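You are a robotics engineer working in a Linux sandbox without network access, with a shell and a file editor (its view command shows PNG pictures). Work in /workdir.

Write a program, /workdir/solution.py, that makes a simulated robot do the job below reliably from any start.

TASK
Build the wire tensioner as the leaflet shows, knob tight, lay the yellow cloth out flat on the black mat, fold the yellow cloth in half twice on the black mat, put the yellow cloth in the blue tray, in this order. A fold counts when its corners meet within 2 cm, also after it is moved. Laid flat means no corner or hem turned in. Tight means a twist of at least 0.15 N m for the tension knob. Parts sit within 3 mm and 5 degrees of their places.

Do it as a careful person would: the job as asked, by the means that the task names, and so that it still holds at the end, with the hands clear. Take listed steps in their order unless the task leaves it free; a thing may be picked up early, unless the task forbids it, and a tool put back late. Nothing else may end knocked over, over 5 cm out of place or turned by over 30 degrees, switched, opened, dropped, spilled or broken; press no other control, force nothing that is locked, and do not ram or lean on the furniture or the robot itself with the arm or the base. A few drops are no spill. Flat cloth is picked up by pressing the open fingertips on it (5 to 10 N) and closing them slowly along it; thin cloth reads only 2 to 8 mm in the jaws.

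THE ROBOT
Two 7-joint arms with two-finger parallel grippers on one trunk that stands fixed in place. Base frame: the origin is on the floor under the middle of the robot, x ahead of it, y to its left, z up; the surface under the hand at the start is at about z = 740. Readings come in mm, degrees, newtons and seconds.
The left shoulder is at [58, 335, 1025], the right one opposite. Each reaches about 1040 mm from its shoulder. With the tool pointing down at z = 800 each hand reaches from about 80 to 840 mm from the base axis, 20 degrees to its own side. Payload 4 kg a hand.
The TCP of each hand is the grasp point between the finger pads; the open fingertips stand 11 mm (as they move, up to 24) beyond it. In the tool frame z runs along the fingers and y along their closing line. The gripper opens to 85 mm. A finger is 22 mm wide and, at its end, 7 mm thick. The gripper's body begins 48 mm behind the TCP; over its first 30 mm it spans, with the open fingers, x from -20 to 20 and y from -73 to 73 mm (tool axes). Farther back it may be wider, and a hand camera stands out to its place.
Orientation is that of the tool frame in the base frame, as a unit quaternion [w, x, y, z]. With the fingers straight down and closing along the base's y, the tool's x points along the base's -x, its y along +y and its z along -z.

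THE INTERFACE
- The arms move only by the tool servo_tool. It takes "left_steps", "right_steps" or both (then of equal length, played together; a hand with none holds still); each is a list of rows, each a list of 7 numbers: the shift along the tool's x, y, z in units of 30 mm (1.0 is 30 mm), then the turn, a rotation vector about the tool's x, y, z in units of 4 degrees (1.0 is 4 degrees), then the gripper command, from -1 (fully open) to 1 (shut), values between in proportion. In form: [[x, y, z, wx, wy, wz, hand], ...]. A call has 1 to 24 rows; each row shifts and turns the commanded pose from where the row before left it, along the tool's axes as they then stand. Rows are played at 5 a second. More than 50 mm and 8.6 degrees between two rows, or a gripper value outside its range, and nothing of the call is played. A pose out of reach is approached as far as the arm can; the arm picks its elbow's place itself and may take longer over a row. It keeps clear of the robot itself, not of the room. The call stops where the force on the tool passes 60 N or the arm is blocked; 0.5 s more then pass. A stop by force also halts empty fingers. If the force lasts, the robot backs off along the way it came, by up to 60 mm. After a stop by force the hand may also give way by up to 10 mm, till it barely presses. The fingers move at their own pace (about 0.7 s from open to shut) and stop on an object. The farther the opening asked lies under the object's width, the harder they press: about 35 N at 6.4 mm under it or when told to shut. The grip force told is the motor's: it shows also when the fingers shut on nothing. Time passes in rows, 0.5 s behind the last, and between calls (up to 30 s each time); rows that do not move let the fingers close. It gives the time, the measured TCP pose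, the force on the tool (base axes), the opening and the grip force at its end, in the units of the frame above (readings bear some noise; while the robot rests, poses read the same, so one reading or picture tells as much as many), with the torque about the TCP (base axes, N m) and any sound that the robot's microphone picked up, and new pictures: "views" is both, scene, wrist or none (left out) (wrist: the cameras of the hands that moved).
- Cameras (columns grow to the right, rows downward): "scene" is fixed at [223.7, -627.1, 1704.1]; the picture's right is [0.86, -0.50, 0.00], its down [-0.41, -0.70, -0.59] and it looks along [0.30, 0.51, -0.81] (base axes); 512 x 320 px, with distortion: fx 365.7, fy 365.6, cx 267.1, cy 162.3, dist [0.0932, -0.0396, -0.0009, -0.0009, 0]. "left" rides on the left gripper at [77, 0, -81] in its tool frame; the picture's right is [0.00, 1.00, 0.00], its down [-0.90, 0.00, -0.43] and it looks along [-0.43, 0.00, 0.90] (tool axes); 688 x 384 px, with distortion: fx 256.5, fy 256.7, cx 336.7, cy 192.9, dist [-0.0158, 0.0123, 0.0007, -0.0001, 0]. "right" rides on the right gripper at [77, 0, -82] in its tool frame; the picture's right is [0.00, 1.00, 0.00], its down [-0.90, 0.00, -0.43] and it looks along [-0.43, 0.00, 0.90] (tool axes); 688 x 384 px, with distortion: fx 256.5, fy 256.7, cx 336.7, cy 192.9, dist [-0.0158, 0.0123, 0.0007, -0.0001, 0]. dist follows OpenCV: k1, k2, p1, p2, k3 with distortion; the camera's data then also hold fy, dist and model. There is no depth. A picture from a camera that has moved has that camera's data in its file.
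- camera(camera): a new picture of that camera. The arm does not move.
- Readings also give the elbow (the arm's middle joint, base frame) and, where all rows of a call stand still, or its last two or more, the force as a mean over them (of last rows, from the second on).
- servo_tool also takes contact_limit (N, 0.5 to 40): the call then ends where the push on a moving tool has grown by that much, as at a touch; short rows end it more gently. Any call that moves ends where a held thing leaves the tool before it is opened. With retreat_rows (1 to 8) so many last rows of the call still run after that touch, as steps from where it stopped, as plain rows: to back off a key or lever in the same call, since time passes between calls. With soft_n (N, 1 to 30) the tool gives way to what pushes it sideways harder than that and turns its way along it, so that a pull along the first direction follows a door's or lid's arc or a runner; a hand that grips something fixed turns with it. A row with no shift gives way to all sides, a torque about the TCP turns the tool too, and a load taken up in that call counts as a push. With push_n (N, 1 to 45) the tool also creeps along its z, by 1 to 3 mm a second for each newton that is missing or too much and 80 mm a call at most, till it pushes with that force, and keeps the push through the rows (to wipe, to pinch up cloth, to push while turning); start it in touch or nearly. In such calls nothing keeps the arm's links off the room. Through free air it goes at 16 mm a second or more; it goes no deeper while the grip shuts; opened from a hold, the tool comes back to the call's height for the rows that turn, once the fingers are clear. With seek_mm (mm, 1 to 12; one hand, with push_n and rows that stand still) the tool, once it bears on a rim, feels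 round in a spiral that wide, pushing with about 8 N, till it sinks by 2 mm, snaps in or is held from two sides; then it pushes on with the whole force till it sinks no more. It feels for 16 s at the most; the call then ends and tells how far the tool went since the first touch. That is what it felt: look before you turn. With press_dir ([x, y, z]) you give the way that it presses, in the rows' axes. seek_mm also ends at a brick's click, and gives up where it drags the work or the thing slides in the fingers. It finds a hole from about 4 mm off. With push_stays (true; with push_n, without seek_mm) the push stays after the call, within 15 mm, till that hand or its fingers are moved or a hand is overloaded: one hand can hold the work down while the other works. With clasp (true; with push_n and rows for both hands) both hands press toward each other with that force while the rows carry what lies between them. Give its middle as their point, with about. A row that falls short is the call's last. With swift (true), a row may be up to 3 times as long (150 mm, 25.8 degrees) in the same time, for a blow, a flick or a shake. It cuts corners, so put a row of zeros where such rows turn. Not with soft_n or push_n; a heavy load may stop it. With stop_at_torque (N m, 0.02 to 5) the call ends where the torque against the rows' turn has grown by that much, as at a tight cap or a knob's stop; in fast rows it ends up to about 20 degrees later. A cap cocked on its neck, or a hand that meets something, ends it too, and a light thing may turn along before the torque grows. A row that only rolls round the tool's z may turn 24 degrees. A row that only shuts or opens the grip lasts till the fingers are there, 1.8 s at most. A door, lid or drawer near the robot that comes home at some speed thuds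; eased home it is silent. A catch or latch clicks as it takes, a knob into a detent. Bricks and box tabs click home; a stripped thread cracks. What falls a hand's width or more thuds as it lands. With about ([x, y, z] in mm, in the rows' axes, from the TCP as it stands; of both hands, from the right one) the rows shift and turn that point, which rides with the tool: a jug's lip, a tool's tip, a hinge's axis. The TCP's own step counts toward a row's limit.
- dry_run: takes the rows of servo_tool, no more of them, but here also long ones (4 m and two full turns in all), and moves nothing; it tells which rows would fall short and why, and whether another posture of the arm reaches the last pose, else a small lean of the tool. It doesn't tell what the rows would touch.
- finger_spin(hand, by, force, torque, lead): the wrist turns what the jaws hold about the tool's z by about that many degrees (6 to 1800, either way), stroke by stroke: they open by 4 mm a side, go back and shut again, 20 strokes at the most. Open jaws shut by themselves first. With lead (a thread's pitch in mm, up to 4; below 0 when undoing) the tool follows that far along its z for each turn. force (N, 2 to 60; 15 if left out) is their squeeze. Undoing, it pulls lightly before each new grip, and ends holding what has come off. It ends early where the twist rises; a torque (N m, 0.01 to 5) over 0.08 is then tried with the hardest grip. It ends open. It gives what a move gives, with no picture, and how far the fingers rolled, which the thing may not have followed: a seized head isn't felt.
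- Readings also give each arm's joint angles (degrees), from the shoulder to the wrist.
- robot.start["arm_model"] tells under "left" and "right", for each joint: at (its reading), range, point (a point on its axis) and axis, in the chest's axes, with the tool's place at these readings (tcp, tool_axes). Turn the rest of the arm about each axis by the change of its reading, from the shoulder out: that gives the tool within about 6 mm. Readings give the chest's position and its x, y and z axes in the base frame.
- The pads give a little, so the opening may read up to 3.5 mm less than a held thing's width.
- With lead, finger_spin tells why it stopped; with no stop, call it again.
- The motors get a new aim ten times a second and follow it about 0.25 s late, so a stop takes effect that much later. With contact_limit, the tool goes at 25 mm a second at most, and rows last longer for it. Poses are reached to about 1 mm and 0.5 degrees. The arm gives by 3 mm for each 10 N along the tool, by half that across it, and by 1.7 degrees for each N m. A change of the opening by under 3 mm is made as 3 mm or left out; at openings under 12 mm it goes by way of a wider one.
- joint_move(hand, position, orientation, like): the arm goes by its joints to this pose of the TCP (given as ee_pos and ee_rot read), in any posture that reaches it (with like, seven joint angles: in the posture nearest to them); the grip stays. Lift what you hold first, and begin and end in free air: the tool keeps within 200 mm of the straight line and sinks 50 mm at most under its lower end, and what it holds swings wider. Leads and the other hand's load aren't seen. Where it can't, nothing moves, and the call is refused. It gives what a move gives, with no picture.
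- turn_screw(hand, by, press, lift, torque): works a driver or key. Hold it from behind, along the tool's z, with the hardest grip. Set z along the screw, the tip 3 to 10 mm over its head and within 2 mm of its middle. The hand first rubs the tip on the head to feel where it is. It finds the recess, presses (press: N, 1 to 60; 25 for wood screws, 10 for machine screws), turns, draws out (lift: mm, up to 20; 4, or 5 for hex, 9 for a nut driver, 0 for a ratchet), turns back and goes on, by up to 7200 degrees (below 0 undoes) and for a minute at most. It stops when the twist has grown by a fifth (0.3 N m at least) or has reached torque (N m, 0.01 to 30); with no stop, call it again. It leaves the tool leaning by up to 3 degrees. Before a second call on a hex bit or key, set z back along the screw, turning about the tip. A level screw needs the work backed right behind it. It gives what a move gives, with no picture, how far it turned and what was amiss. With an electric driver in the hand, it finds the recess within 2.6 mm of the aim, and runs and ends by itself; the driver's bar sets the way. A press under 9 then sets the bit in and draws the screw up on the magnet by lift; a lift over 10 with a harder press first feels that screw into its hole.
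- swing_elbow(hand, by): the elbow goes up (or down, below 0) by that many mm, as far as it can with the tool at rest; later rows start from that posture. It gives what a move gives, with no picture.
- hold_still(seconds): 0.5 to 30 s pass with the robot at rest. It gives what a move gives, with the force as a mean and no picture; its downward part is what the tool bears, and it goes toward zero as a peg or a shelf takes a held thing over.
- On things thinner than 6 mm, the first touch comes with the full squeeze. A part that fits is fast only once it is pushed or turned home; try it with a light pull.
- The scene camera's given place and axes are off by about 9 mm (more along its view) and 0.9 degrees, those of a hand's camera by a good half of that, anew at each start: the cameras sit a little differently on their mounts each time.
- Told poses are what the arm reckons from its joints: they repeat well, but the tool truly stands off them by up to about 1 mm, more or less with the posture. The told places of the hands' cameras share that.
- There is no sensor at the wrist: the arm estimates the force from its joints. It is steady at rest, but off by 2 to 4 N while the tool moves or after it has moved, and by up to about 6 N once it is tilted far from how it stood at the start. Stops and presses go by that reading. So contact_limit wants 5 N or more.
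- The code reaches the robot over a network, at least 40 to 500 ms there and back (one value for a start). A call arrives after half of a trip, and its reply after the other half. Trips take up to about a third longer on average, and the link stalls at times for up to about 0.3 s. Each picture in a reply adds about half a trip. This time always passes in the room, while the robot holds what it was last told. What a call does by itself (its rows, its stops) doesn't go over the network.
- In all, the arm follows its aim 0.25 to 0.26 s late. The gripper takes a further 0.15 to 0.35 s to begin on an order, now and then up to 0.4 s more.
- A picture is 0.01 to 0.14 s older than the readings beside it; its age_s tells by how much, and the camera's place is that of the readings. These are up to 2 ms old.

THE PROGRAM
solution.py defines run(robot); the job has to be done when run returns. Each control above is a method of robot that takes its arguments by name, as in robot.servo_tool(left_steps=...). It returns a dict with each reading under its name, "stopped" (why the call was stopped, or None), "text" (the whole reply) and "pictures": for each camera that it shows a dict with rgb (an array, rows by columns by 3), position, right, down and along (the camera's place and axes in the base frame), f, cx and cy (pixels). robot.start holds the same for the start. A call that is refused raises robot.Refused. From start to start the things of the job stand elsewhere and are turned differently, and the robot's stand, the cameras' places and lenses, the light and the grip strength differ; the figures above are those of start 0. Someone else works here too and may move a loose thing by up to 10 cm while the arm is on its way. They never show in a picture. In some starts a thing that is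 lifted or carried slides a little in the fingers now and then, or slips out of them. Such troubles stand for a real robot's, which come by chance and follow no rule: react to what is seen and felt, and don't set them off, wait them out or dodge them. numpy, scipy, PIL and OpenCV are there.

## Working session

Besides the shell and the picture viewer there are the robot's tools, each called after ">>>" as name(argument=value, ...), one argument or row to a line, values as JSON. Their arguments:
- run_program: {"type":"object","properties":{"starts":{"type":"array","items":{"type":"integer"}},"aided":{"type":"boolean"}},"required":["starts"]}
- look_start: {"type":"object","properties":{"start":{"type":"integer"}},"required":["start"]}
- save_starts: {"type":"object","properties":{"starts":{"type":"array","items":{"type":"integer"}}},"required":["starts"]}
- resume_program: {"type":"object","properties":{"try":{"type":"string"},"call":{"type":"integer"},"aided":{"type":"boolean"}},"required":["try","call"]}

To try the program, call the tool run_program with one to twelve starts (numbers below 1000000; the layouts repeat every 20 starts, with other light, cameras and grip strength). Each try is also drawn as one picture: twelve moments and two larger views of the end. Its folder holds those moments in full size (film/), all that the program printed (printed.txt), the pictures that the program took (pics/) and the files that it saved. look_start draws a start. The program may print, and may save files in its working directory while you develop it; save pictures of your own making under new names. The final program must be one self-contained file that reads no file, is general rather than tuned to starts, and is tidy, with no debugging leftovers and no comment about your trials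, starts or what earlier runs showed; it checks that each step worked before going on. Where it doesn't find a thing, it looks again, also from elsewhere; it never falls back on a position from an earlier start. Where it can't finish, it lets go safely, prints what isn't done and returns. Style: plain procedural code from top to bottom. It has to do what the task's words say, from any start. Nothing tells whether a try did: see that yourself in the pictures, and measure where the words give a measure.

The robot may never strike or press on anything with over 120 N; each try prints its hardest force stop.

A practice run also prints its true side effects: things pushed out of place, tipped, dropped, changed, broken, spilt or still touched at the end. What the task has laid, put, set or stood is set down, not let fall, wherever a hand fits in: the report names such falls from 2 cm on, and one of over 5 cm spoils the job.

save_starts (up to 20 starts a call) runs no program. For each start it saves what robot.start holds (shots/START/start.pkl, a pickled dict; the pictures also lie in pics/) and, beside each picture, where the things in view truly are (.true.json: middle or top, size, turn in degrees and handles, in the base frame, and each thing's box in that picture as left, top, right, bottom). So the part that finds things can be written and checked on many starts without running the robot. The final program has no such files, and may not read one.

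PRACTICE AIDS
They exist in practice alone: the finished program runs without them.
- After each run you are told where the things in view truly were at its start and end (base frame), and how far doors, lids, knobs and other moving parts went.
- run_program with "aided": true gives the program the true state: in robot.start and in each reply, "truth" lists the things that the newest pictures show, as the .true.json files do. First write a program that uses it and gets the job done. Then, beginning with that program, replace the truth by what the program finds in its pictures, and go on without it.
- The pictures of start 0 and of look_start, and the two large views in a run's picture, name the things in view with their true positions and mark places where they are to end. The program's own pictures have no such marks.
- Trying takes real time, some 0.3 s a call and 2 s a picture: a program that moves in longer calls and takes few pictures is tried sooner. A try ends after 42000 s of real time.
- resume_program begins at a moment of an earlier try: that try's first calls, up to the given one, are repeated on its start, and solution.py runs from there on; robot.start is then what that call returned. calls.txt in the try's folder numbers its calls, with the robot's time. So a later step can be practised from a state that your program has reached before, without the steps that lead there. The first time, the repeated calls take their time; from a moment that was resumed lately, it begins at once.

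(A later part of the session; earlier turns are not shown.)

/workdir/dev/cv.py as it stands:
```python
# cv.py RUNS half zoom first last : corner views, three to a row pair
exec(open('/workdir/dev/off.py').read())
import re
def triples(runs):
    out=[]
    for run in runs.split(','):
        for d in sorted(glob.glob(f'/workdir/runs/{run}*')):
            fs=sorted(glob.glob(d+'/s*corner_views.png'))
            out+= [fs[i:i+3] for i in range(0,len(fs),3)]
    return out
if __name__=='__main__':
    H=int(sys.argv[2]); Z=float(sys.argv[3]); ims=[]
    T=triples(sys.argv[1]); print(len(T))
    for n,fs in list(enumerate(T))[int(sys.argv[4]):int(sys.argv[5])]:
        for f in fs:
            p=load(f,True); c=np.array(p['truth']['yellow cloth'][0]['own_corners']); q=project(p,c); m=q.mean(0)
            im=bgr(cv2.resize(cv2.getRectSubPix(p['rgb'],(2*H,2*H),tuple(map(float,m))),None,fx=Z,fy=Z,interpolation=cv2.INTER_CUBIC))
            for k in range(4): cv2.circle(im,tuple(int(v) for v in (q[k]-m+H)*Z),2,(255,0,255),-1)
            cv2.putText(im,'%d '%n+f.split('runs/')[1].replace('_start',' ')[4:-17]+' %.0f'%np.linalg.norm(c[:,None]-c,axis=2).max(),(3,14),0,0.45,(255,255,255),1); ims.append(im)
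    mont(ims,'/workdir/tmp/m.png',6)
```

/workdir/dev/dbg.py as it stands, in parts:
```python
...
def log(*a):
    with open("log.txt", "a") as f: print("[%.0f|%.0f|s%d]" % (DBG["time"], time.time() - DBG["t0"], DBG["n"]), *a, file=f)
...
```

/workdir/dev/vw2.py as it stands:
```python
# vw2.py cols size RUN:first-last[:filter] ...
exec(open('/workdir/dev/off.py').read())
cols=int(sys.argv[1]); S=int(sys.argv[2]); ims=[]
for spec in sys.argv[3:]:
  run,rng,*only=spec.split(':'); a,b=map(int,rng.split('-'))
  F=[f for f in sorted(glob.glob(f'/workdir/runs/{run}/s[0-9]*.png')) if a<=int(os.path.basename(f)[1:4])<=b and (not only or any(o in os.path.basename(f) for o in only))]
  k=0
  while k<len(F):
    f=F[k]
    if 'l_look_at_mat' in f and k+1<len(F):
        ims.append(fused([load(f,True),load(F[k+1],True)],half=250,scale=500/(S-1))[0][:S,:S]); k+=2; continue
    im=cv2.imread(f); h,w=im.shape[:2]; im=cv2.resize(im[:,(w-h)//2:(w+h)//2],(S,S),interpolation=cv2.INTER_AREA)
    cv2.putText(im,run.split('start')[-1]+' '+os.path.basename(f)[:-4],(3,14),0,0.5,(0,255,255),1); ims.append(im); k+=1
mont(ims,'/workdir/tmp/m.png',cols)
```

View /workdir/tmp/m.png

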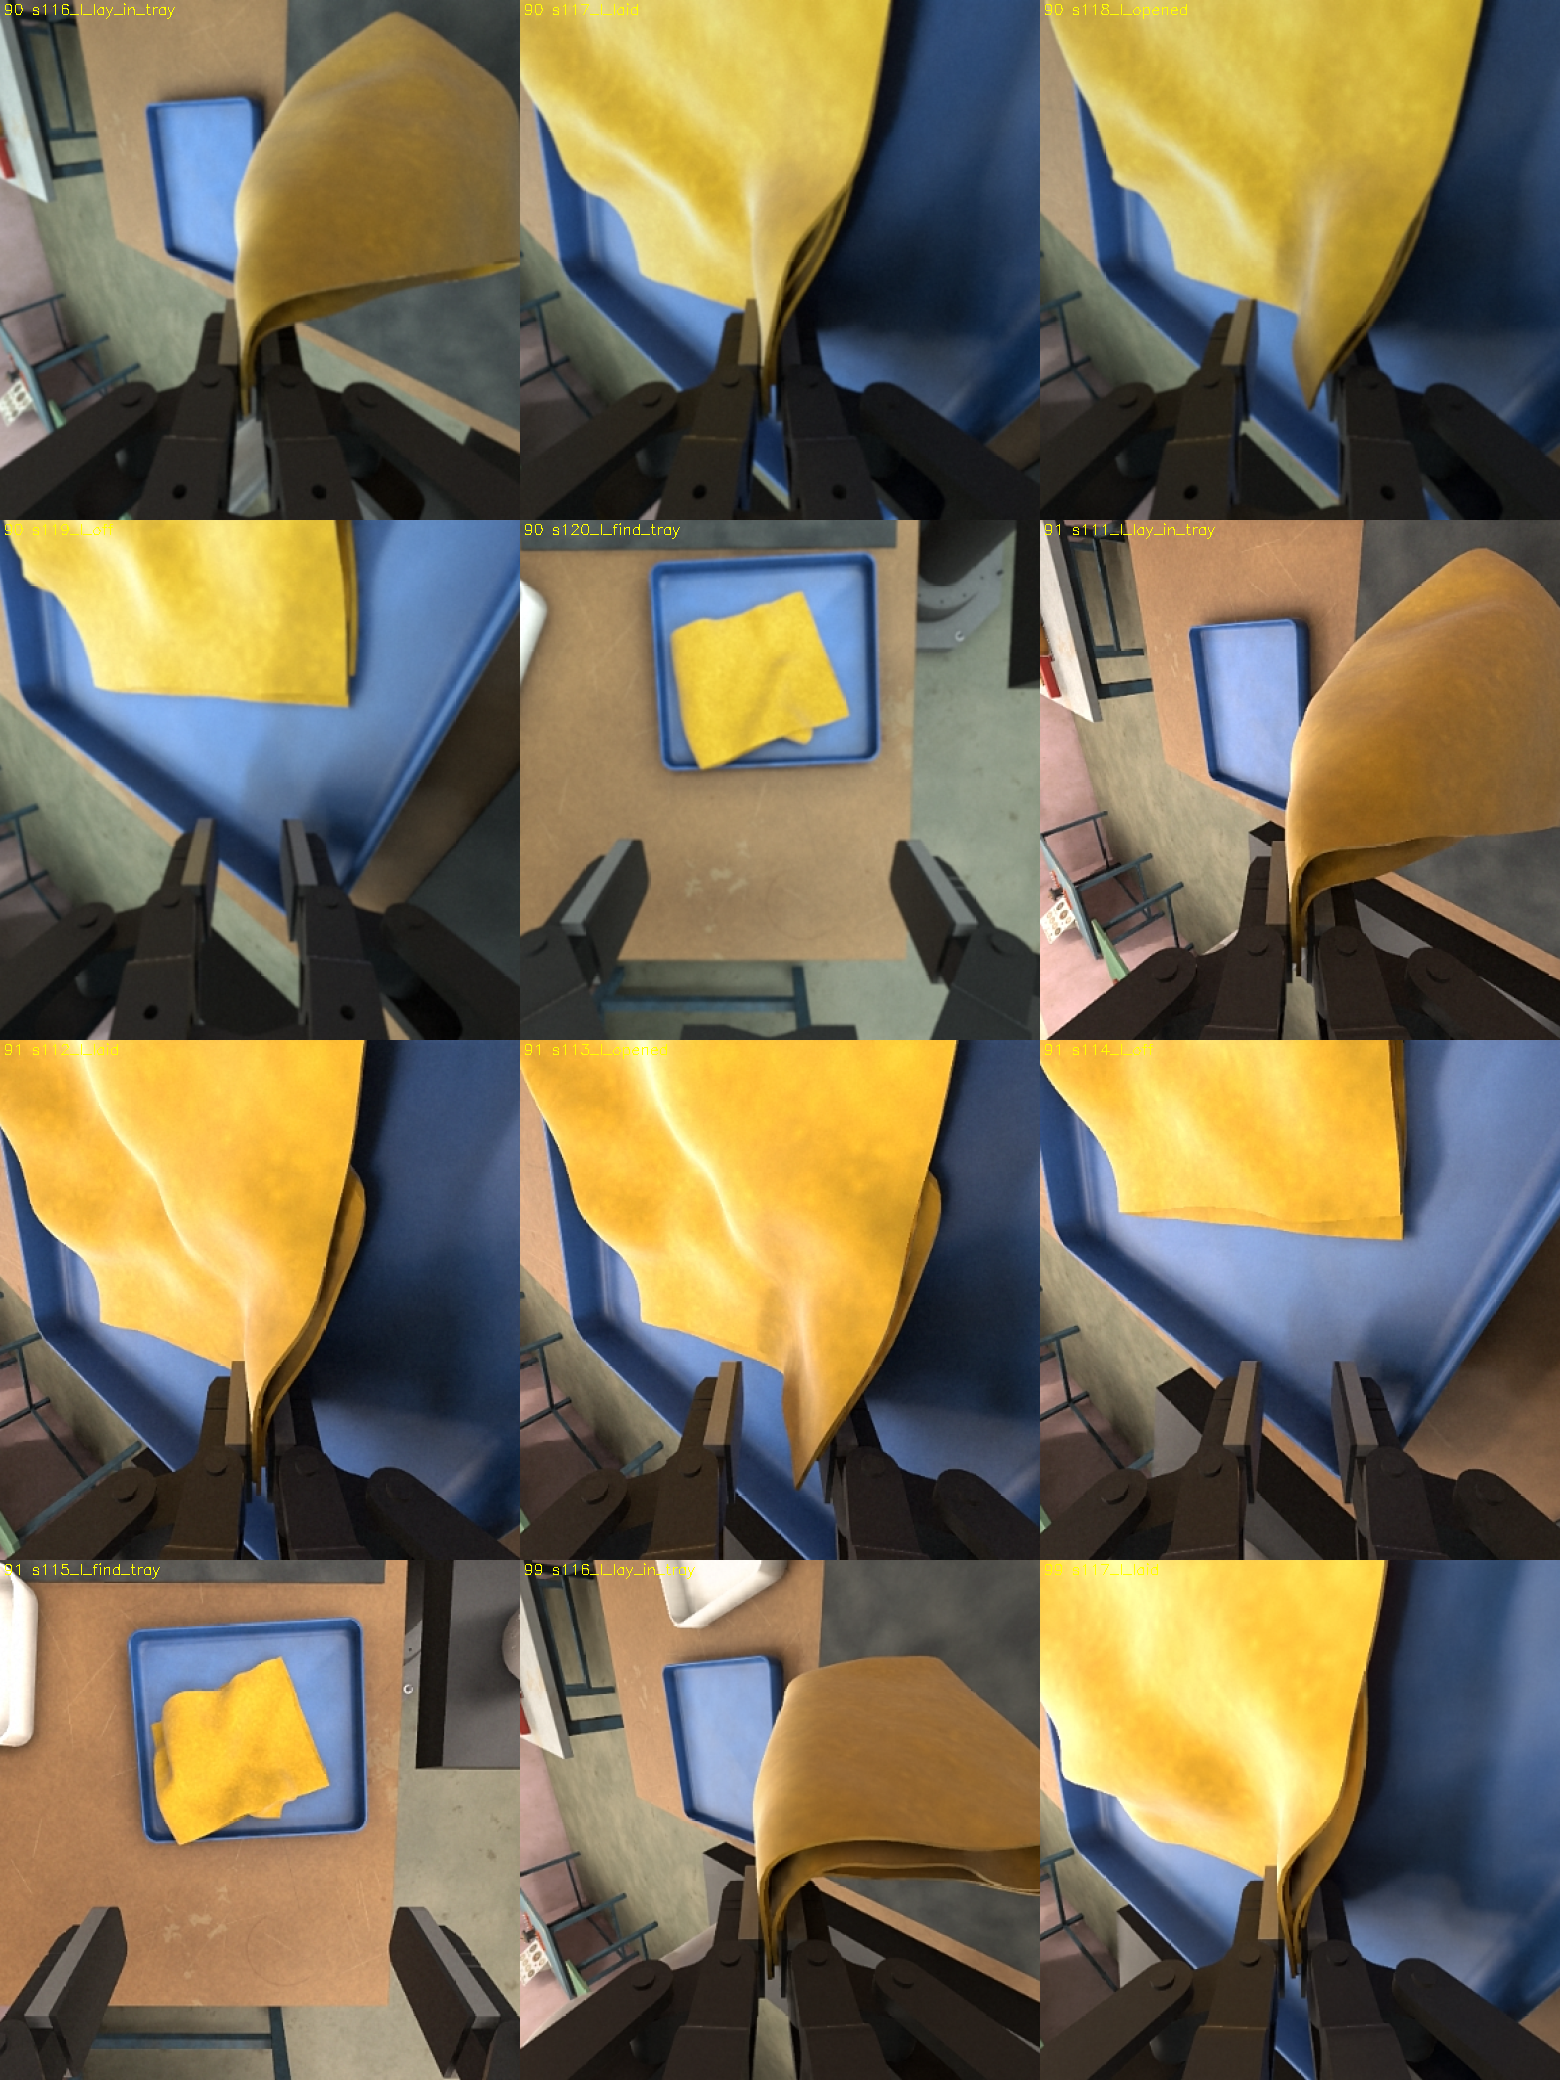

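```bash
cd /workdir/runs; for d in 104*; do grep -E "\] (lean|opened|FOLD2) " $d/log.txt | awk '/lean/{f=1} f{print} /FOLD2/{f=0}' | sed -E 's/open [0-9].*gap/g/; s/^\[[0-9]+\|[0-9]+\|(s[0-9]+)\] (\w+) \[[^]]*\]/\1 \2/; s/, /,/g' | tr '\n' ' ' | sed -E "s/(s[0-9]+) lean/\n${d: -2} \1/g; s/s[0-9]+ opened/|/g; s/s[0-9]+ FOLD2 (\[\[[^ ]*\]\]) tip [^ ]* max ([0-9]+) g [^ ]*/| \1 \2/g; s/max [0-9]+ g [^ ]*//g; s/\],\[/ /g; s/[][]//g"; done | cut -c1-200; cd ../dev;  python3 vw2.py 4 390 104_start92:109-110 104_start93:110-111 104_start94:109-110 104_start95:137-138 104_start99:101-102 104_start90:101-102
```

```text
87 s93 0,-3,4 -12,-25,35 -14,-26,35 tip 26,5,24 24,4,24  | -1,-4,3 -12,2,23 -10,-5,22 tip 27,19,11 29,12,10  | -1,-4,1 -8,7,3 -6,-3,5 14 
87 s148 4,9,1 -5,-10,26 -1,-36,35 tip 26,20,16 30,-6,25  | 4,9,1 1,2,12 0,-4,22 tip 32,21,0 32,15,10  | 4,9,1 3,3,3 0,1,8 11 
89 s101 0,-3,7 -8,-30,43 -10,-32,41 tip 27,6,30 25,5,28  | -1,-2,5 -11,2,37 -11,-7,37 tip 25,23,26 26,14,26  | -1,-2,2 -5,15,0 -6,5,5 18 
89 s157 -2,-11,-1 -6,-32,37 -18,-32,31 tip 29,5,27 17,5,21  | -2,-11,-1 2,-16,22 -12,-14,23 tip 38,8,12 24,10,13  | -2,-10,0 4,3,12 -9,2,7 19 
90 s101 5,7,2 -5,-21,33 -6,-22,38 tip 27,6,23 26,5,28  | 5,6,2 -5,7,26 -4,5,31 tip 28,21,14 28,19,19  | 5,6,2 5,10,2 1,12,3 13 
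90 s209 6,3,2 -3,-29,25 -2,-30,30 tip 28,5,13 29,4,18  | 5,2,2 -1,-13,21 2,-16,23 tip 30,12,9 34,9,11  | 5,2,2 4,-10,3 6,-11,5 13 
91 s96 5,9,1 -6,-18,36 -7,-18,39 tip 25,7,26 24,7,29  | 5,10,1 -5,8,33 -3,5,32 tip 27,19,21 29,16,20  | 5,10,1 7,15,3 4,8,5 17 
92 s109 0,-5,4 -9,-32,34 -9,-34,31 tip 27,6,23 27,4,20  | 0,-4,2 -12,-15,43 -9,-36,36 tip 22,16,31 26,-6,24  | 0,-4,2 -1,12,0 -6,-8,21 29 
92 s179 3,-5,3 -12,-28,40 -13,-30,33 tip 25,7,30 24,4,23  | 3,-5,3 -11,2,33 -13,-15,31 tip 26,22,24 24,6,22  | 4,-6,3 -2,9,4 -6,-5,10 16 
93 s110 -1,1,10 -11,-26,39 -13,-29,33 tip 28,7,30 26,4,24  | -1,1,10 -14,-3,46 -12,-15,37 tip 25,18,35 27,6,26  | -1,1,9 -3,12,4 -6,-9,26 30 
93 s147 8,6,1 -7,-24,30 -6,-24,37 tip 23,5,21 24,5,28  | 8,6,1 -3,0,18 -2,-1,28 tip 27,15,7 28,14,17  | 7,6,1 6,3,3 6,5,11 14 
94 s109 -2,-3,7 -10,-39,40 -13,-41,34 tip 22,5,30 19,3,24  | -1,-3,3 -8,-15,48 -9,-36,35 tip 24,19,36 23,-1,23  | -1,-3,2 -1,13,4 -8,-30,32 52 
94 s172 1,0,1 -9,-30,37 -10,-32,34 tip 27,5,27 26,3,24  | 1,0,1 -8,-4,22 -10,-11,26 tip 28,18,9 26,10,13  | 2,0,1 -5,-7,5 -8,-8,9 16 
95 s137 -3,-2,2 -5,-33,44 -4,-37,37 tip 27,7,31 28,3,24  | -2,0,3 -3,-26,46 -7,-31,44 tip 31,0,35 27,-4,33  | -2,0,3 -2,-29,45 -9,-35,45 58 
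97 s160 -5,-4,0 -15,-28,27 -13,-25,30 tip 23,4,23 25,7,26  | -4,-4,-1 -19,-8,32 -15,-1,32 tip 19,9,27 23,16,27  | -4,-4,-1 -15,1,17 -7,1,2 23 
97 s254 0,0,2 -7,-30,36 -9,-31,33 tip 25,6,27 24,4,24  | 0,0,2 -8,-12,32 -10,-16,35 tip 23,12,22 21,8,25  | 1,0,2 -1,-12,2 -5,-14,9 17 
98 s94 1,1,5 -11,-31,28 -8,-32,33 tip 24,5,18 27,5,23  | 1,0,5 -7,-19,30 1,-29,31 tip 28,4,18 36,-6,19  | 1,0,4 4,-3,5 11,-8,16 21 
98 s148 4,8,5 -15,-21,30 -14,-21,37 tip 18,5,20 19,5,27  | 4,8,5 -13,-1,11 -11,-1,14 tip 20,11,-1 22,11,2  | 4,8,5 -12,1,6 -11,1,9 18 
99 s101 2,8,2 -11,-18,34 -10,-19,32 tip 25,5,24 26,4,22  | 2,8,3 -7,8,22 -5,4,24 tip 29,18,10 31,14,12  | 3,8,1 1,10,2 1,7,4 10 
99 s160 0,-1,2 -10,-33,33 -13,-36,31 tip 27,5,26 24,3,24  | 1,-1,2 -11,-7,36 -13,-15,35 tip 25,18,27 23,10,26  | 1,-1,2 0,-7,3 -5,-9,10 14 
```

View /workdir/tmp/m.png

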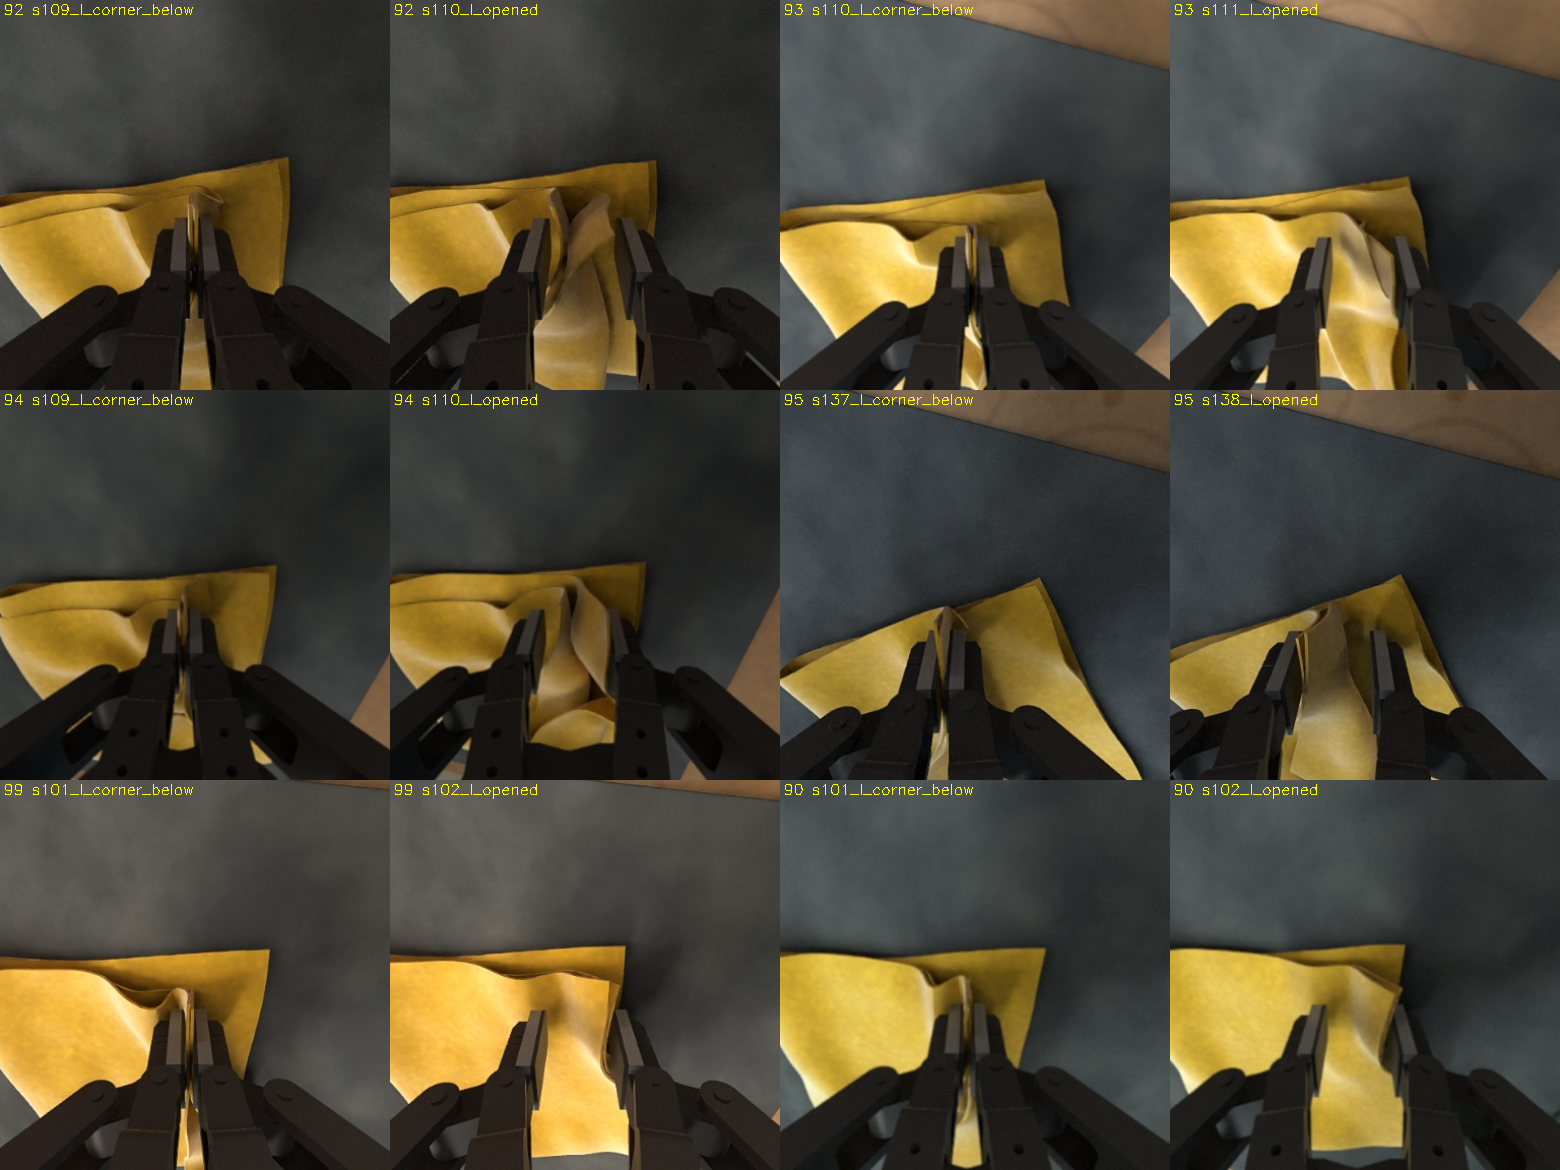

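```bash
cd /workdir/dev; cat > ep.py <<'E'
import sys,glob,re,numpy as np
for run in sys.argv[1:]:
  for d in sorted(glob.glob('/workdir/runs/%s*'%run)):
    C=None; row=d[-2:]+' '; t0=None
    for l in open(d+'/log.txt'):
        l=l.replace('np.float64','').replace('array','')
        m=re.match(r'\[(\d+)\|\d+\|s(\d+)\] (\S+) ?(.*)',l)
        if not m: continue
        t,s,tag,rest=m.groups(); t=int(t)
        if tag in('BUILT','FOLD2','TRAY','FOLD1'): t0=t; C=None; row=d[-2:]+' '+tag[0]+' '
        if t0 is None: continue
        if tag=='VIEW':
            m=re.match(r'(\[\[.*?\]\]) ([\d.]+)',rest)
            if m: C=np.array(eval(m.group(1))); row+='%.0f '%(100*float(m.group(2)))
        if tag=='choice': kind='H' if '(True' in rest else 'D' if '(False' in rest else 'T'; kind='R' if rest.endswith('True)') else kind
        if tag=='pinched':
            if C is None: row+='f '; continue
            xy=[np.array([float(a),float(b)]) for a,b in re.findall(r'\(\[ *([-\d.]+), *([-\d.]+),',rest)]
            row+=(kind if len(xy)>1 else 'T')+'('+','.join('%d:%d'%(np.linalg.norm(C[:,:2]-p,axis=1).argmin(),np.linalg.norm(C[:,:2]-p,axis=1).min()) for p in xy)+') '
        if tag=='corner' and 'own' in rest:
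            m=re.match(r'\d own (\d) missing (\S+) in (\S+) z (\S+)',rest)
            if float(m.group(2))>6.5: row+='<e%s in%s z%s> '%(m.group(1),m.group(3),m.group(4))
        if tag=='pull': row+='P '
        if tag in('FLAT','TROUBLE') and len(row)>6: print(row,tag,t-t0); row=''; t0=None
E
python3 ep.py 101 104 | cut -c1-420
```

```text
76 B f 54 D(0:27,2:45) 56 H(1:29,2:61) 97 P 100  FLAT 116
76 T 27 T(3:29) 41 D(2:20,0:29) 48 H(1:59,0:30) 92 R(2:54,3:56) 85 R(2:49,3:60) 81 R(1:61,0:57) 98 P 100  FLAT 191
77 B f 50 D(0:26,2:44) 53 H(1:37,2:35) 70 H(3:60,0:56) 100  FLAT 157
77 F 29 T(1:185) 28 T(1:24) 49 D(1:27,3:21) 51 H(1:27,0:60) 74 R(3:57,0:59) 99  FLAT 208
78 B f 50 D(0:25,2:28) 51 H(0:29,1:30) 58 D(0:30,2:23) 54 H(3:60,2:26) 93 R(0:53,1:55) 97 P 100  FLAT 209
78 T 26 T(3:45) T(0:427) 39 T(2:46) 40 T(1:64) 34 H(1:61,2:54) 59 H(2:57,3:18) 84 R(2:61,1:56) 99 P 100  FLAT 261
79 B f f 52 D(0:25,2:21) 50 H(0:23,1:33) 53 D(0:21,2:21) 54 T(3:23) 52 D(3:22,1:25) 49 H(3:25,2:58) 78 R(1:56,2:59) 100  FLAT 298
79 T 26 T(2:47)  TROUBLE 177
81 B f 61 H(0:58,1:59) 97 P 99 <e3 in12 z0> 100 P 100 R(0:58,3:55) 98 P 100  FLAT 197
81 T 26 T(2:37) 45 T(0:81) 38 T(1:55) 48 H(0:58,2:60) 54 H(0:25,1:59) 88 R(2:56,1:59) 97 <e3 in5 z15> <e0 in-3 z16> 97 P 100  FLAT 300
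82 B f f 61 H(0:59,1:60) 91 P 100 <e1 in22 z0> 61 D(0:45,2:19) 55 T(2:29) 47 D(2:24,0:28) 53 H(1:4,0:27) 93 <e1 in13 z0> <e3 in12 z0> 99 <e1 in1 z0> 100 <e1 in6 z0> 100 P 100 P 100  FLAT 555
83 B f 48 D(0:26,2:26) 45 H(1:25,2:27) 52 D(0:27,2:27) 52 H(3:60,2:30) 75 H(0:57,1:61) 96 R(3:60,2:59) 100  FLAT 247
83 F 75 R(2:54,1:59) 99  FLAT 50
84 B f 65 H(0:58,1:58) 99 P 99 P 100 R(3:56,2:52) 100 P 100  FLAT 148
84 T 25 T(3:48) 43 T(2:24) 38 D(2:24,0:26) 55 H(1:57,0:24) 96 <e3 in-0 z23> 99 R(2:55,3:54) 98 P 100  FLAT 235
85 B f 52 D(0:26,2:48) 53 H(0:17,1:29) 73 R(3:52,2:59) 99 P 100 H(0:56,1:57) 99 P 100  FLAT 184
86 B f 62 H(0:57,1:60) 97 P 100 <e3 in27 z0> 100 <e3 in27 z2> 57 H(1:57,2:48) 91 R(0:55,1:55) 97 <e3 in24 z0> 54 H(0:58,1:60) 82 R(1:54,2:57) 96 R(0:56,1:55) 97 R(2:55,1:58) 99 P 100 <e3 in-1 z8> 100  FLAT 645
86 T 26 T(3:47) 48 H(0:57,3:57) 99 P 100  FLAT 103
88 B f 51 D(0:26,2:51) 47 H(0:27,1:35) 46 D(0:28,2:27) 50 T(1:19) 52 H(3:58,0:57) 93 <e2 in1 z3> 96 P 100 P 99 R(2:60,1:61) 93 P 94 P 100 R(3:56,0:55) 97 <e2 in4 z2> 67 H(0:55,1:61) 97 <e2 in9 z7> 89 R(0:56,1:55) 97 P 100 P 100 R(3:46,2:37) 93 P 95 P 97 R(0:57,1:53)  TROUBLE 723
87 B f f 47 D(0:26,2:27) 52 H(0:23,1:22) 96 R(3:58,2:55) 100  FLAT 150
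87 T 25 T(1:56) 35 T(0:131) 47 H(1:58,3:61) 48 H(2:8,3:56) 77 R(2:10,1:12) 80 R(3:56,0:59) 98 P 100  FLAT 241
89 B f f 62 H(1:59,2:55) 89 R(0:57,3:38) 85 R(0:58,1:58) 97 P 100  FLAT 167
89 T 30 T(3:53) 36 T(1:21) 41 D(1:10,3:118) 37 D(1:10,3:106) 36 T(2:22) 39 D(2:29,0:27) 54 H(1:60,0:29) 76 R(1:58,2:58) 99  FLAT 273
90 B f f 60 D(0:24,2:23) 63 63 D(0:24,2:34) 63 H(0:54,1:60) 62 T(1:24) 58 D(1:26,3:25) 48 H(1:24,0:60) 70 H(3:57,0:60) 100  FLAT 277
90 T 28 T(0:53) T(1:65) T(0:316) 39 H(0:58,3:54) 81 R(0:57,1:58) 93 R(2:58,1:58) 94 P 99 P 99 <e3 in27 z0> 99 <e3 in13 z0> R(0:56,1:61) 94 R(1:56,2:60) 95 R(0:60,3:34) 95 P 99 <e3 in11 z0> 98 <e3 in10 z0> R(1:56,2:59) 94 R(1:58,0:55) 96 <e3 in6 z8> 97 P 100  FLAT 535
91 B f f 47 D(0:26,2:19) 46 H(3:59,2:29) 78 R(3:59,0:56) 96 P 100  FLAT 170
91 T 27 T(1:23) T(1:30) T(1:44) T(3:334) 37 T(0:24) 42 D(0:28,2:24) 53 H(0:29,1:36) 79 H(0:55,3:51) 88 H(0:54,1:66) 89 R(3:40,2:58) 94 <e1 in14 z0> 95 P 98 P 100  FLAT 415
92 B f f 53 H(0:57,3:5) 75 R(0:57,1:56) 97 P 100  FLAT 143
92 F 27 T(3:183) 23 T(3:130) 20 T(3:19) 42 T(0:23) 54 D(0:24,2:25) 55 H(3:19,2:31) 94 <e3 in18 z1> 96 <e3 in20 z0> 59 H(0:29,1:59) 94 <e3 in-2 z6> 99 R(3:49,2:53) 98 H(0:56,1:60) 97 P 100 P 100 R(0:56,1:58) 100  FLAT 551
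93 B f f f 55 H(0:58,1:58) 94 P 96 <e1 in42 z1> 58 H(3:60,2:58) 88 R(0:59,3:75) 96 P 100 P 100  FLAT 311
93 F 28 T(1:180) 24 T(2:24) 40 D(2:27,0:27) 60 H(3:46,0:54) 80 R(3:56,0:59) 95 P 100  FLAT 225
94 B f f 42 T(0:28) 48 D(0:24,2:28) 54 H(0:25,1:5) 89 R(3:56,2:54) 93 <e1 in13 z0> 94 P 100 P 100  FLAT 265
94 F 26 T(3:169) 22 T(1:128) 24 T(1:166) 21 T(1:12) 32 T(1:108) 38 T(0:25) 46 D(0:23,2:27) 43 H(1:61,2:23) 82 H(0:56,1:42) 93 <e1 in32 z0> 93 R(3:55,2:56) 95 <e1 in28 z0> 97 R(0:56,3:56) 95 P 100  FLAT 555
95 B f 62 D(0:25,2:25) 53 H(0:29,1:62) 77 H(2:55,1:60) 87 R(3:42,0:59) 98 P 99 R(2:55,1:58) 99 <e3 in17 z0> 99 <e3 in22 z0> 100 <e3 in-1 z0> 100 R(1:58,0:62) 98 P 100 <e3 in-1 z10> 100  FLAT 499
95 F 28 T(1:111) 24 T(3:109) 21 T(3:121) 41 T(0:21) 52 D(0:22,2:25) 52 H(0:21,1:63) 29 T(2:65) 31 T(3:33) 27 T(3:54) 34 T(0:39) 29 T(2:25) 34 D(2:28,0:27) 52 H(1:57,0:50) 37 D(2:27,0:24) 50 H(1:58,0:24) 68 H(1:56,2:54) 97 <e3 in11 z26> 99 P 100 P 100 R(0:62,3:59)  TROUBLE 692
96 B f 59 T(1:26) 51 D(1:29,3:26) 53 H(2:59,3:25) 94 <e1 in10 z6> 100 P 100 <e1 in10 z6> 65 H(0:26,3:60) 96 <e1 in10 z10> 64 H(3:57,2:60) 96 <e1 in11 z5> 65 H(3:62,2:59) 85 H(0:30,3:57) 92 <e3 in-1 z1> <e1 in10 z4> 99 P 100 <e1 in10 z7> 100 <e1 in12 z4> 98 R(1:43,2:60) 95 <e1 in10 z5> 95 H(0:59,3:59) 95 R(0:57,1:53)  TROUBLE 985
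97 B f f f 69 H(0:55,1:59) 99 <e3 in13 z0> 92 <e3 in55 z14> 94 <e3 in53 z16> 96 R(1:56,2:58) 99 <e3 in12 z0> 99 <e3 in-0 z0> 100 <e3 in11 z0> 77 R(1:61,2:60) 89 <e3 in9 z0> <e2 in-1 z0> 89 <e2 in-2 z12> 79 R(0:53,3:56) 97 P 100  FLAT 646
97 T 27 T(1:46) 42 T(0:82) 32 T(0:19) 36 T(2:19) 43 D(2:10,0:26) 44 H(3:58,1:13) 77 H(2:58,1:59) 76 R(2:56,3:60) 92 <e1 in29 z0> 93 <e1 in29 z0> R(3:39,0:57) 91 <e1 in27 z0> 95 <e1 in16 z0> <e3 in9 z0> 84 R(2:55,3:55) 96 R(0:55,3:58) 94 <e1 in2 z12> 94 P 100  FLAT 654
98 B f f 48 D(0:25,2:27) 54 H(1:51,2:52) 92 P 100  FLAT 145
98 T 28 T(2:48) T(0:307) 33 T(1:51) 46 D(2:44,1:23) 62 H(2:54,1:63) 98 P 100  FLAT 201
99 B f f 48 D(0:26,2:21) 39 H(1:43,2:19) 59 D(0:24,2:19) 55 H(0:31,1:34) 83 R(2:46,3:57) 90 R(1:56,0:55) 98 P 100  FLAT 292
99 T 26 T(1:51) T(0:279) 29 T(0:26) 42 D(0:23,2:17) 51 H(0:20,1:60) 89 H(3:40,0:20) 87 R(2:49,1:55) 96 P 98 P 100  FLAT 281
```

```bash
cd /workdir/runs; for d in 101* 104*; do grep -E "\] (hang|laid|opened|off|TRAY) \[[0-9]" $d/log.txt | awk '/\] hang/{f=1} f{print} /TRAY/{f=0}' | sed -E 's/open [0-9].*//; s/^\[[0-9]+\|[0-9]+\|(s[0-9]+)\] (\w+) \[[0-9]+, [0-9]+, ([0-9]+)\]/\1 \2 z\3/; s/, /,/g; s/tip [^ ]* max/=/' | tr '\n' ' ' | sed -E "s/(s[0-9]+) hang z[0-9]+/\n${d: -2} \1/g; s/s[0-9]+ (laid|opened|off|TRAY)/|/g; s/\],\[/ /g; s/[][]//g; s/  +/ /g"; done | cut -d'|' -f1-4 | cut -c1-200; cd ../dev;  python3 vw2.py 4 390 104_start87:108-111 104_start92:194-197 104_start94:187-190 104_start93:162-165
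```

```text
76 s105 -1,13,15 33,20,29 34,13,45 = 58 | z745 -6,7,6 27,9,23 25,4,39 = 47 | z745 -8,1,10 24,6,23 25,-2,39 = 47 | z745 6,5,0 27,7,16 31,-4,16 = 36 
76 s168 7,8,4 8,10,6 8,11,7 = 15 | z773 7,7,4 8,8,6 9,9,7 = 14 | z775 7,7,4 9,9,5 8,10,6 = 14 | z745 7,6,2 8,11,3 6,11,4 = 14 
77 s148 4,5,4 8,18,7 7,11,8 = 20 | z776 5,5,4 13,16,7 10,10,8 = 22 | z778 4,5,5 13,17,6 6,15,12 = 22 | z745 4,0,1 14,13,0 8,7,6 = 19 
78 s121 21,11,11 21,-2,21 22,-8,27 = 36 | z760 22,7,13 18,-4,23 18,-10,30 = 36 | z758 21,9,17 20,-4,26 21,-7,33 = 40 | z745 13,2,17 14,-11,15 18,-13,16 = 27 
78 s187 1,-3,4 3,23,1 -1,-4,4 = 27 | z785 0,-3,3 8,22,0 -2,-3,4 = 27 | z786 2,-5,3 6,24,3 1,4,5 = 29 | z745 -1,-6,3 6,18,0 -4,-1,4 = 25 
79 s113 1,2,1 10,19,-3 12,12,8 = 21 | z776 1,3,1 15,15,-3 13,10,9 = 21 | z777 2,4,1 16,15,-6 18,10,3 = 23 | z745 0,4,2 10,20,0 14,13,0 = 22 
81 s122 4,0,5 36,25,9 29,1,32 = 45 | z756 4,-1,5 41,19,13 25,-4,34 = 47 | z755 5,0,5 31,12,-9 27,1,33 = 44 | z745 10,-8,0 21,12,0 17,-17,14 = 32 
81 s185 4,8,2 8,7,8 10,11,10 = 18 | z772 5,7,2 9,6,8 12,9,10 = 18 | z772 7,6,3 11,5,9 15,9,10 = 20 | z745 6,5,1 9,4,2 13,7,3 = 15 
83 s119 5,9,4 3,4,4 3,0,7 = 11 | z777 8,8,5 4,3,5 3,0,8 = 12 | z778 4,9,9 0,5,8 -1,0,10 = 13 | z745 5,6,4 -1,0,6 -2,-4,8 = 13 
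84 s114 0,-8,3 3,14,3 -2,-6,4 = 22 | z785 -1,-9,3 5,13,3 -3,-3,3 = 23 | z785 3,-14,-3 5,13,6 -1,-2,4 = 29 | z745 -8,-13,1 2,12,7 -8,-1,9 = 28 
84 s173 11,5,9 13,1,14 12,-2,17 = 21 | z769 11,2,11 12,-1,15 10,-4,19 = 22 | z769 12,1,12 11,-3,16 5,-3,24 = 25 | z745 12,0,1 13,-6,3 11,-10,7 = 16 
86 s153 2,-1,3 7,6,8 2,-12,9 = 19 | z775 1,0,4 6,6,8 -2,-11,10 = 19 | z777 0,0,4 5,7,9 -5,-7,12 = 17 | z745 -1,-2,1 5,5,2 -3,-12,5 = 18 
86 s210 7,3,7 -6,9,-10 2,16,0 = 23 | z774 6,2,8 -4,10,-11 4,17,0 = 23 | z774 7,1,7 17,15,-16 4,12,2 = 29 | z745 4,0,2 6,25,0 -1,8,9 = 26 
87 s108 1,-3,2 1,9,-1 0,-1,3 = 12 | z787 0,-3,3 3,9,-1 -1,0,3 = 13 | z787 1,-7,2 2,10,3 3,8,6 = 17 | z749 -1,-4,3 1,15,-4 0,13,-2 = 20 
87 s163 5,7,5 5,2,8 5,-6,10 = 13 | z779 6,6,5 5,1,8 2,-5,10 = 13 | z781 3,4,8 5,-2,10 -1,-7,11 = 13 | z745 5,0,2 7,-5,3 0,-9,12 = 15 
90 s116 -40,-33,262 -38,-24,263 -37,-25,266 = 270 | z745 61,-47,40 67,-39,42 67,-41,44 = 90 | z745 57,-50,41 61,-40,46 60,-42,48 = 88 | z745 77,-57,0 83,-48,0 80,-51,2 = 96 
90 s224 4,2,5 4,-7,9 7,-12,14 = 20 | z775 4,3,4 2,-6,9 1,-11,14 = 18 | z776 2,4,6 4,-5,11 5,-9,14 = 17 | z745 4,-1,2 4,-8,2 2,-15,4 = 16 
91 s111 -46,-48,266 -42,-41,268 -44,-47,269 = 277 | z744 41,-6,38 46,1,40 42,-4,42 = 61 | z745 38,-7,40 40,-1,45 39,-4,45 = 60 | z745 53,-17,0 60,-14,2 55,-19,3 = 61 
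92 s194 2,-4,3 5,12,2 -1,-1,3 = 16 | z785 2,-6,4 7,12,2 -1,-1,4 = 18 | z785 2,-8,3 7,12,2 -2,4,6 = 20 | z754 -2,-4,1 3,18,-3 -6,12,10 = 22 
93 s162 7,5,6 8,7,7 8,4,9 = 13 | z778 7,4,6 8,7,8 6,5,9 = 14 | z779 3,3,9 3,10,13 1,8,15 = 17 | z745 6,-2,2 6,4,2 2,3,10 = 11 
94 s187 5,1,6 3,-3,7 -1,-9,6 = 12 | z774 4,0,6 1,-4,7 -6,-6,5 = 12 | z776 4,-1,5 -2,-1,10 -7,-5,8 = 12 | z745 4,1,0 -2,1,15 -9,-2,16 = 21 
97 s175 -3,-2,-4 -5,0,-3 0,24,-9 = 26 | z783 -4,0,-5 -5,3,-4 6,26,-11 = 29 | z782 -4,-2,-5 -5,6,-6 9,24,-15 = 31 | z747 -4,0,0 -8,11,10 3,29,-2 = 30 
97 s269 2,1,3 0,-9,7 -1,-9,7 = 12 | z778 1,0,3 -3,-7,7 -4,-7,6 = 11 | z780 0,1,5 -3,-5,8 -5,-4,9 = 11 | z748 3,-1,2 -1,-8,2 -7,-11,6 = 14 
98 s109 2,0,3 8,6,6 12,-1,16 = 20 | z771 3,1,3 9,6,6 10,-2,16 = 19 | z774 -1,3,5 5,7,10 6,-3,22 = 23 | z745 0,-1,2 7,2,3 13,-9,3 = 16 
98 s163 4,8,5 -5,3,-2 -4,3,0 = 13 | z776 6,7,5 -4,4,-4 -3,4,-1 = 14 | z779 3,8,10 -5,6,-1 -5,5,2 = 14 | z745 5,6,5 -11,1,6 -12,-2,9 = 19 
99 s116 4,7,3 5,12,3 5,10,5 = 13 | z777 7,6,4 10,11,4 9,10,6 = 15 | z776 4,8,8 6,15,9 5,13,11 = 18 | z745 8,4,1 8,11,0 6,10,2 = 14 
99 s175 0,-3,2 1,15,-4 0,-3,5 = 20 | z784 -2,-2,2 6,13,-4 -2,-2,5 = 19 | z785 -2,-2,2 8,10,-6 0,4,2 = 18 | z751 -3,-5,4 2,7,-6 -3,0,4 = 16 
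```

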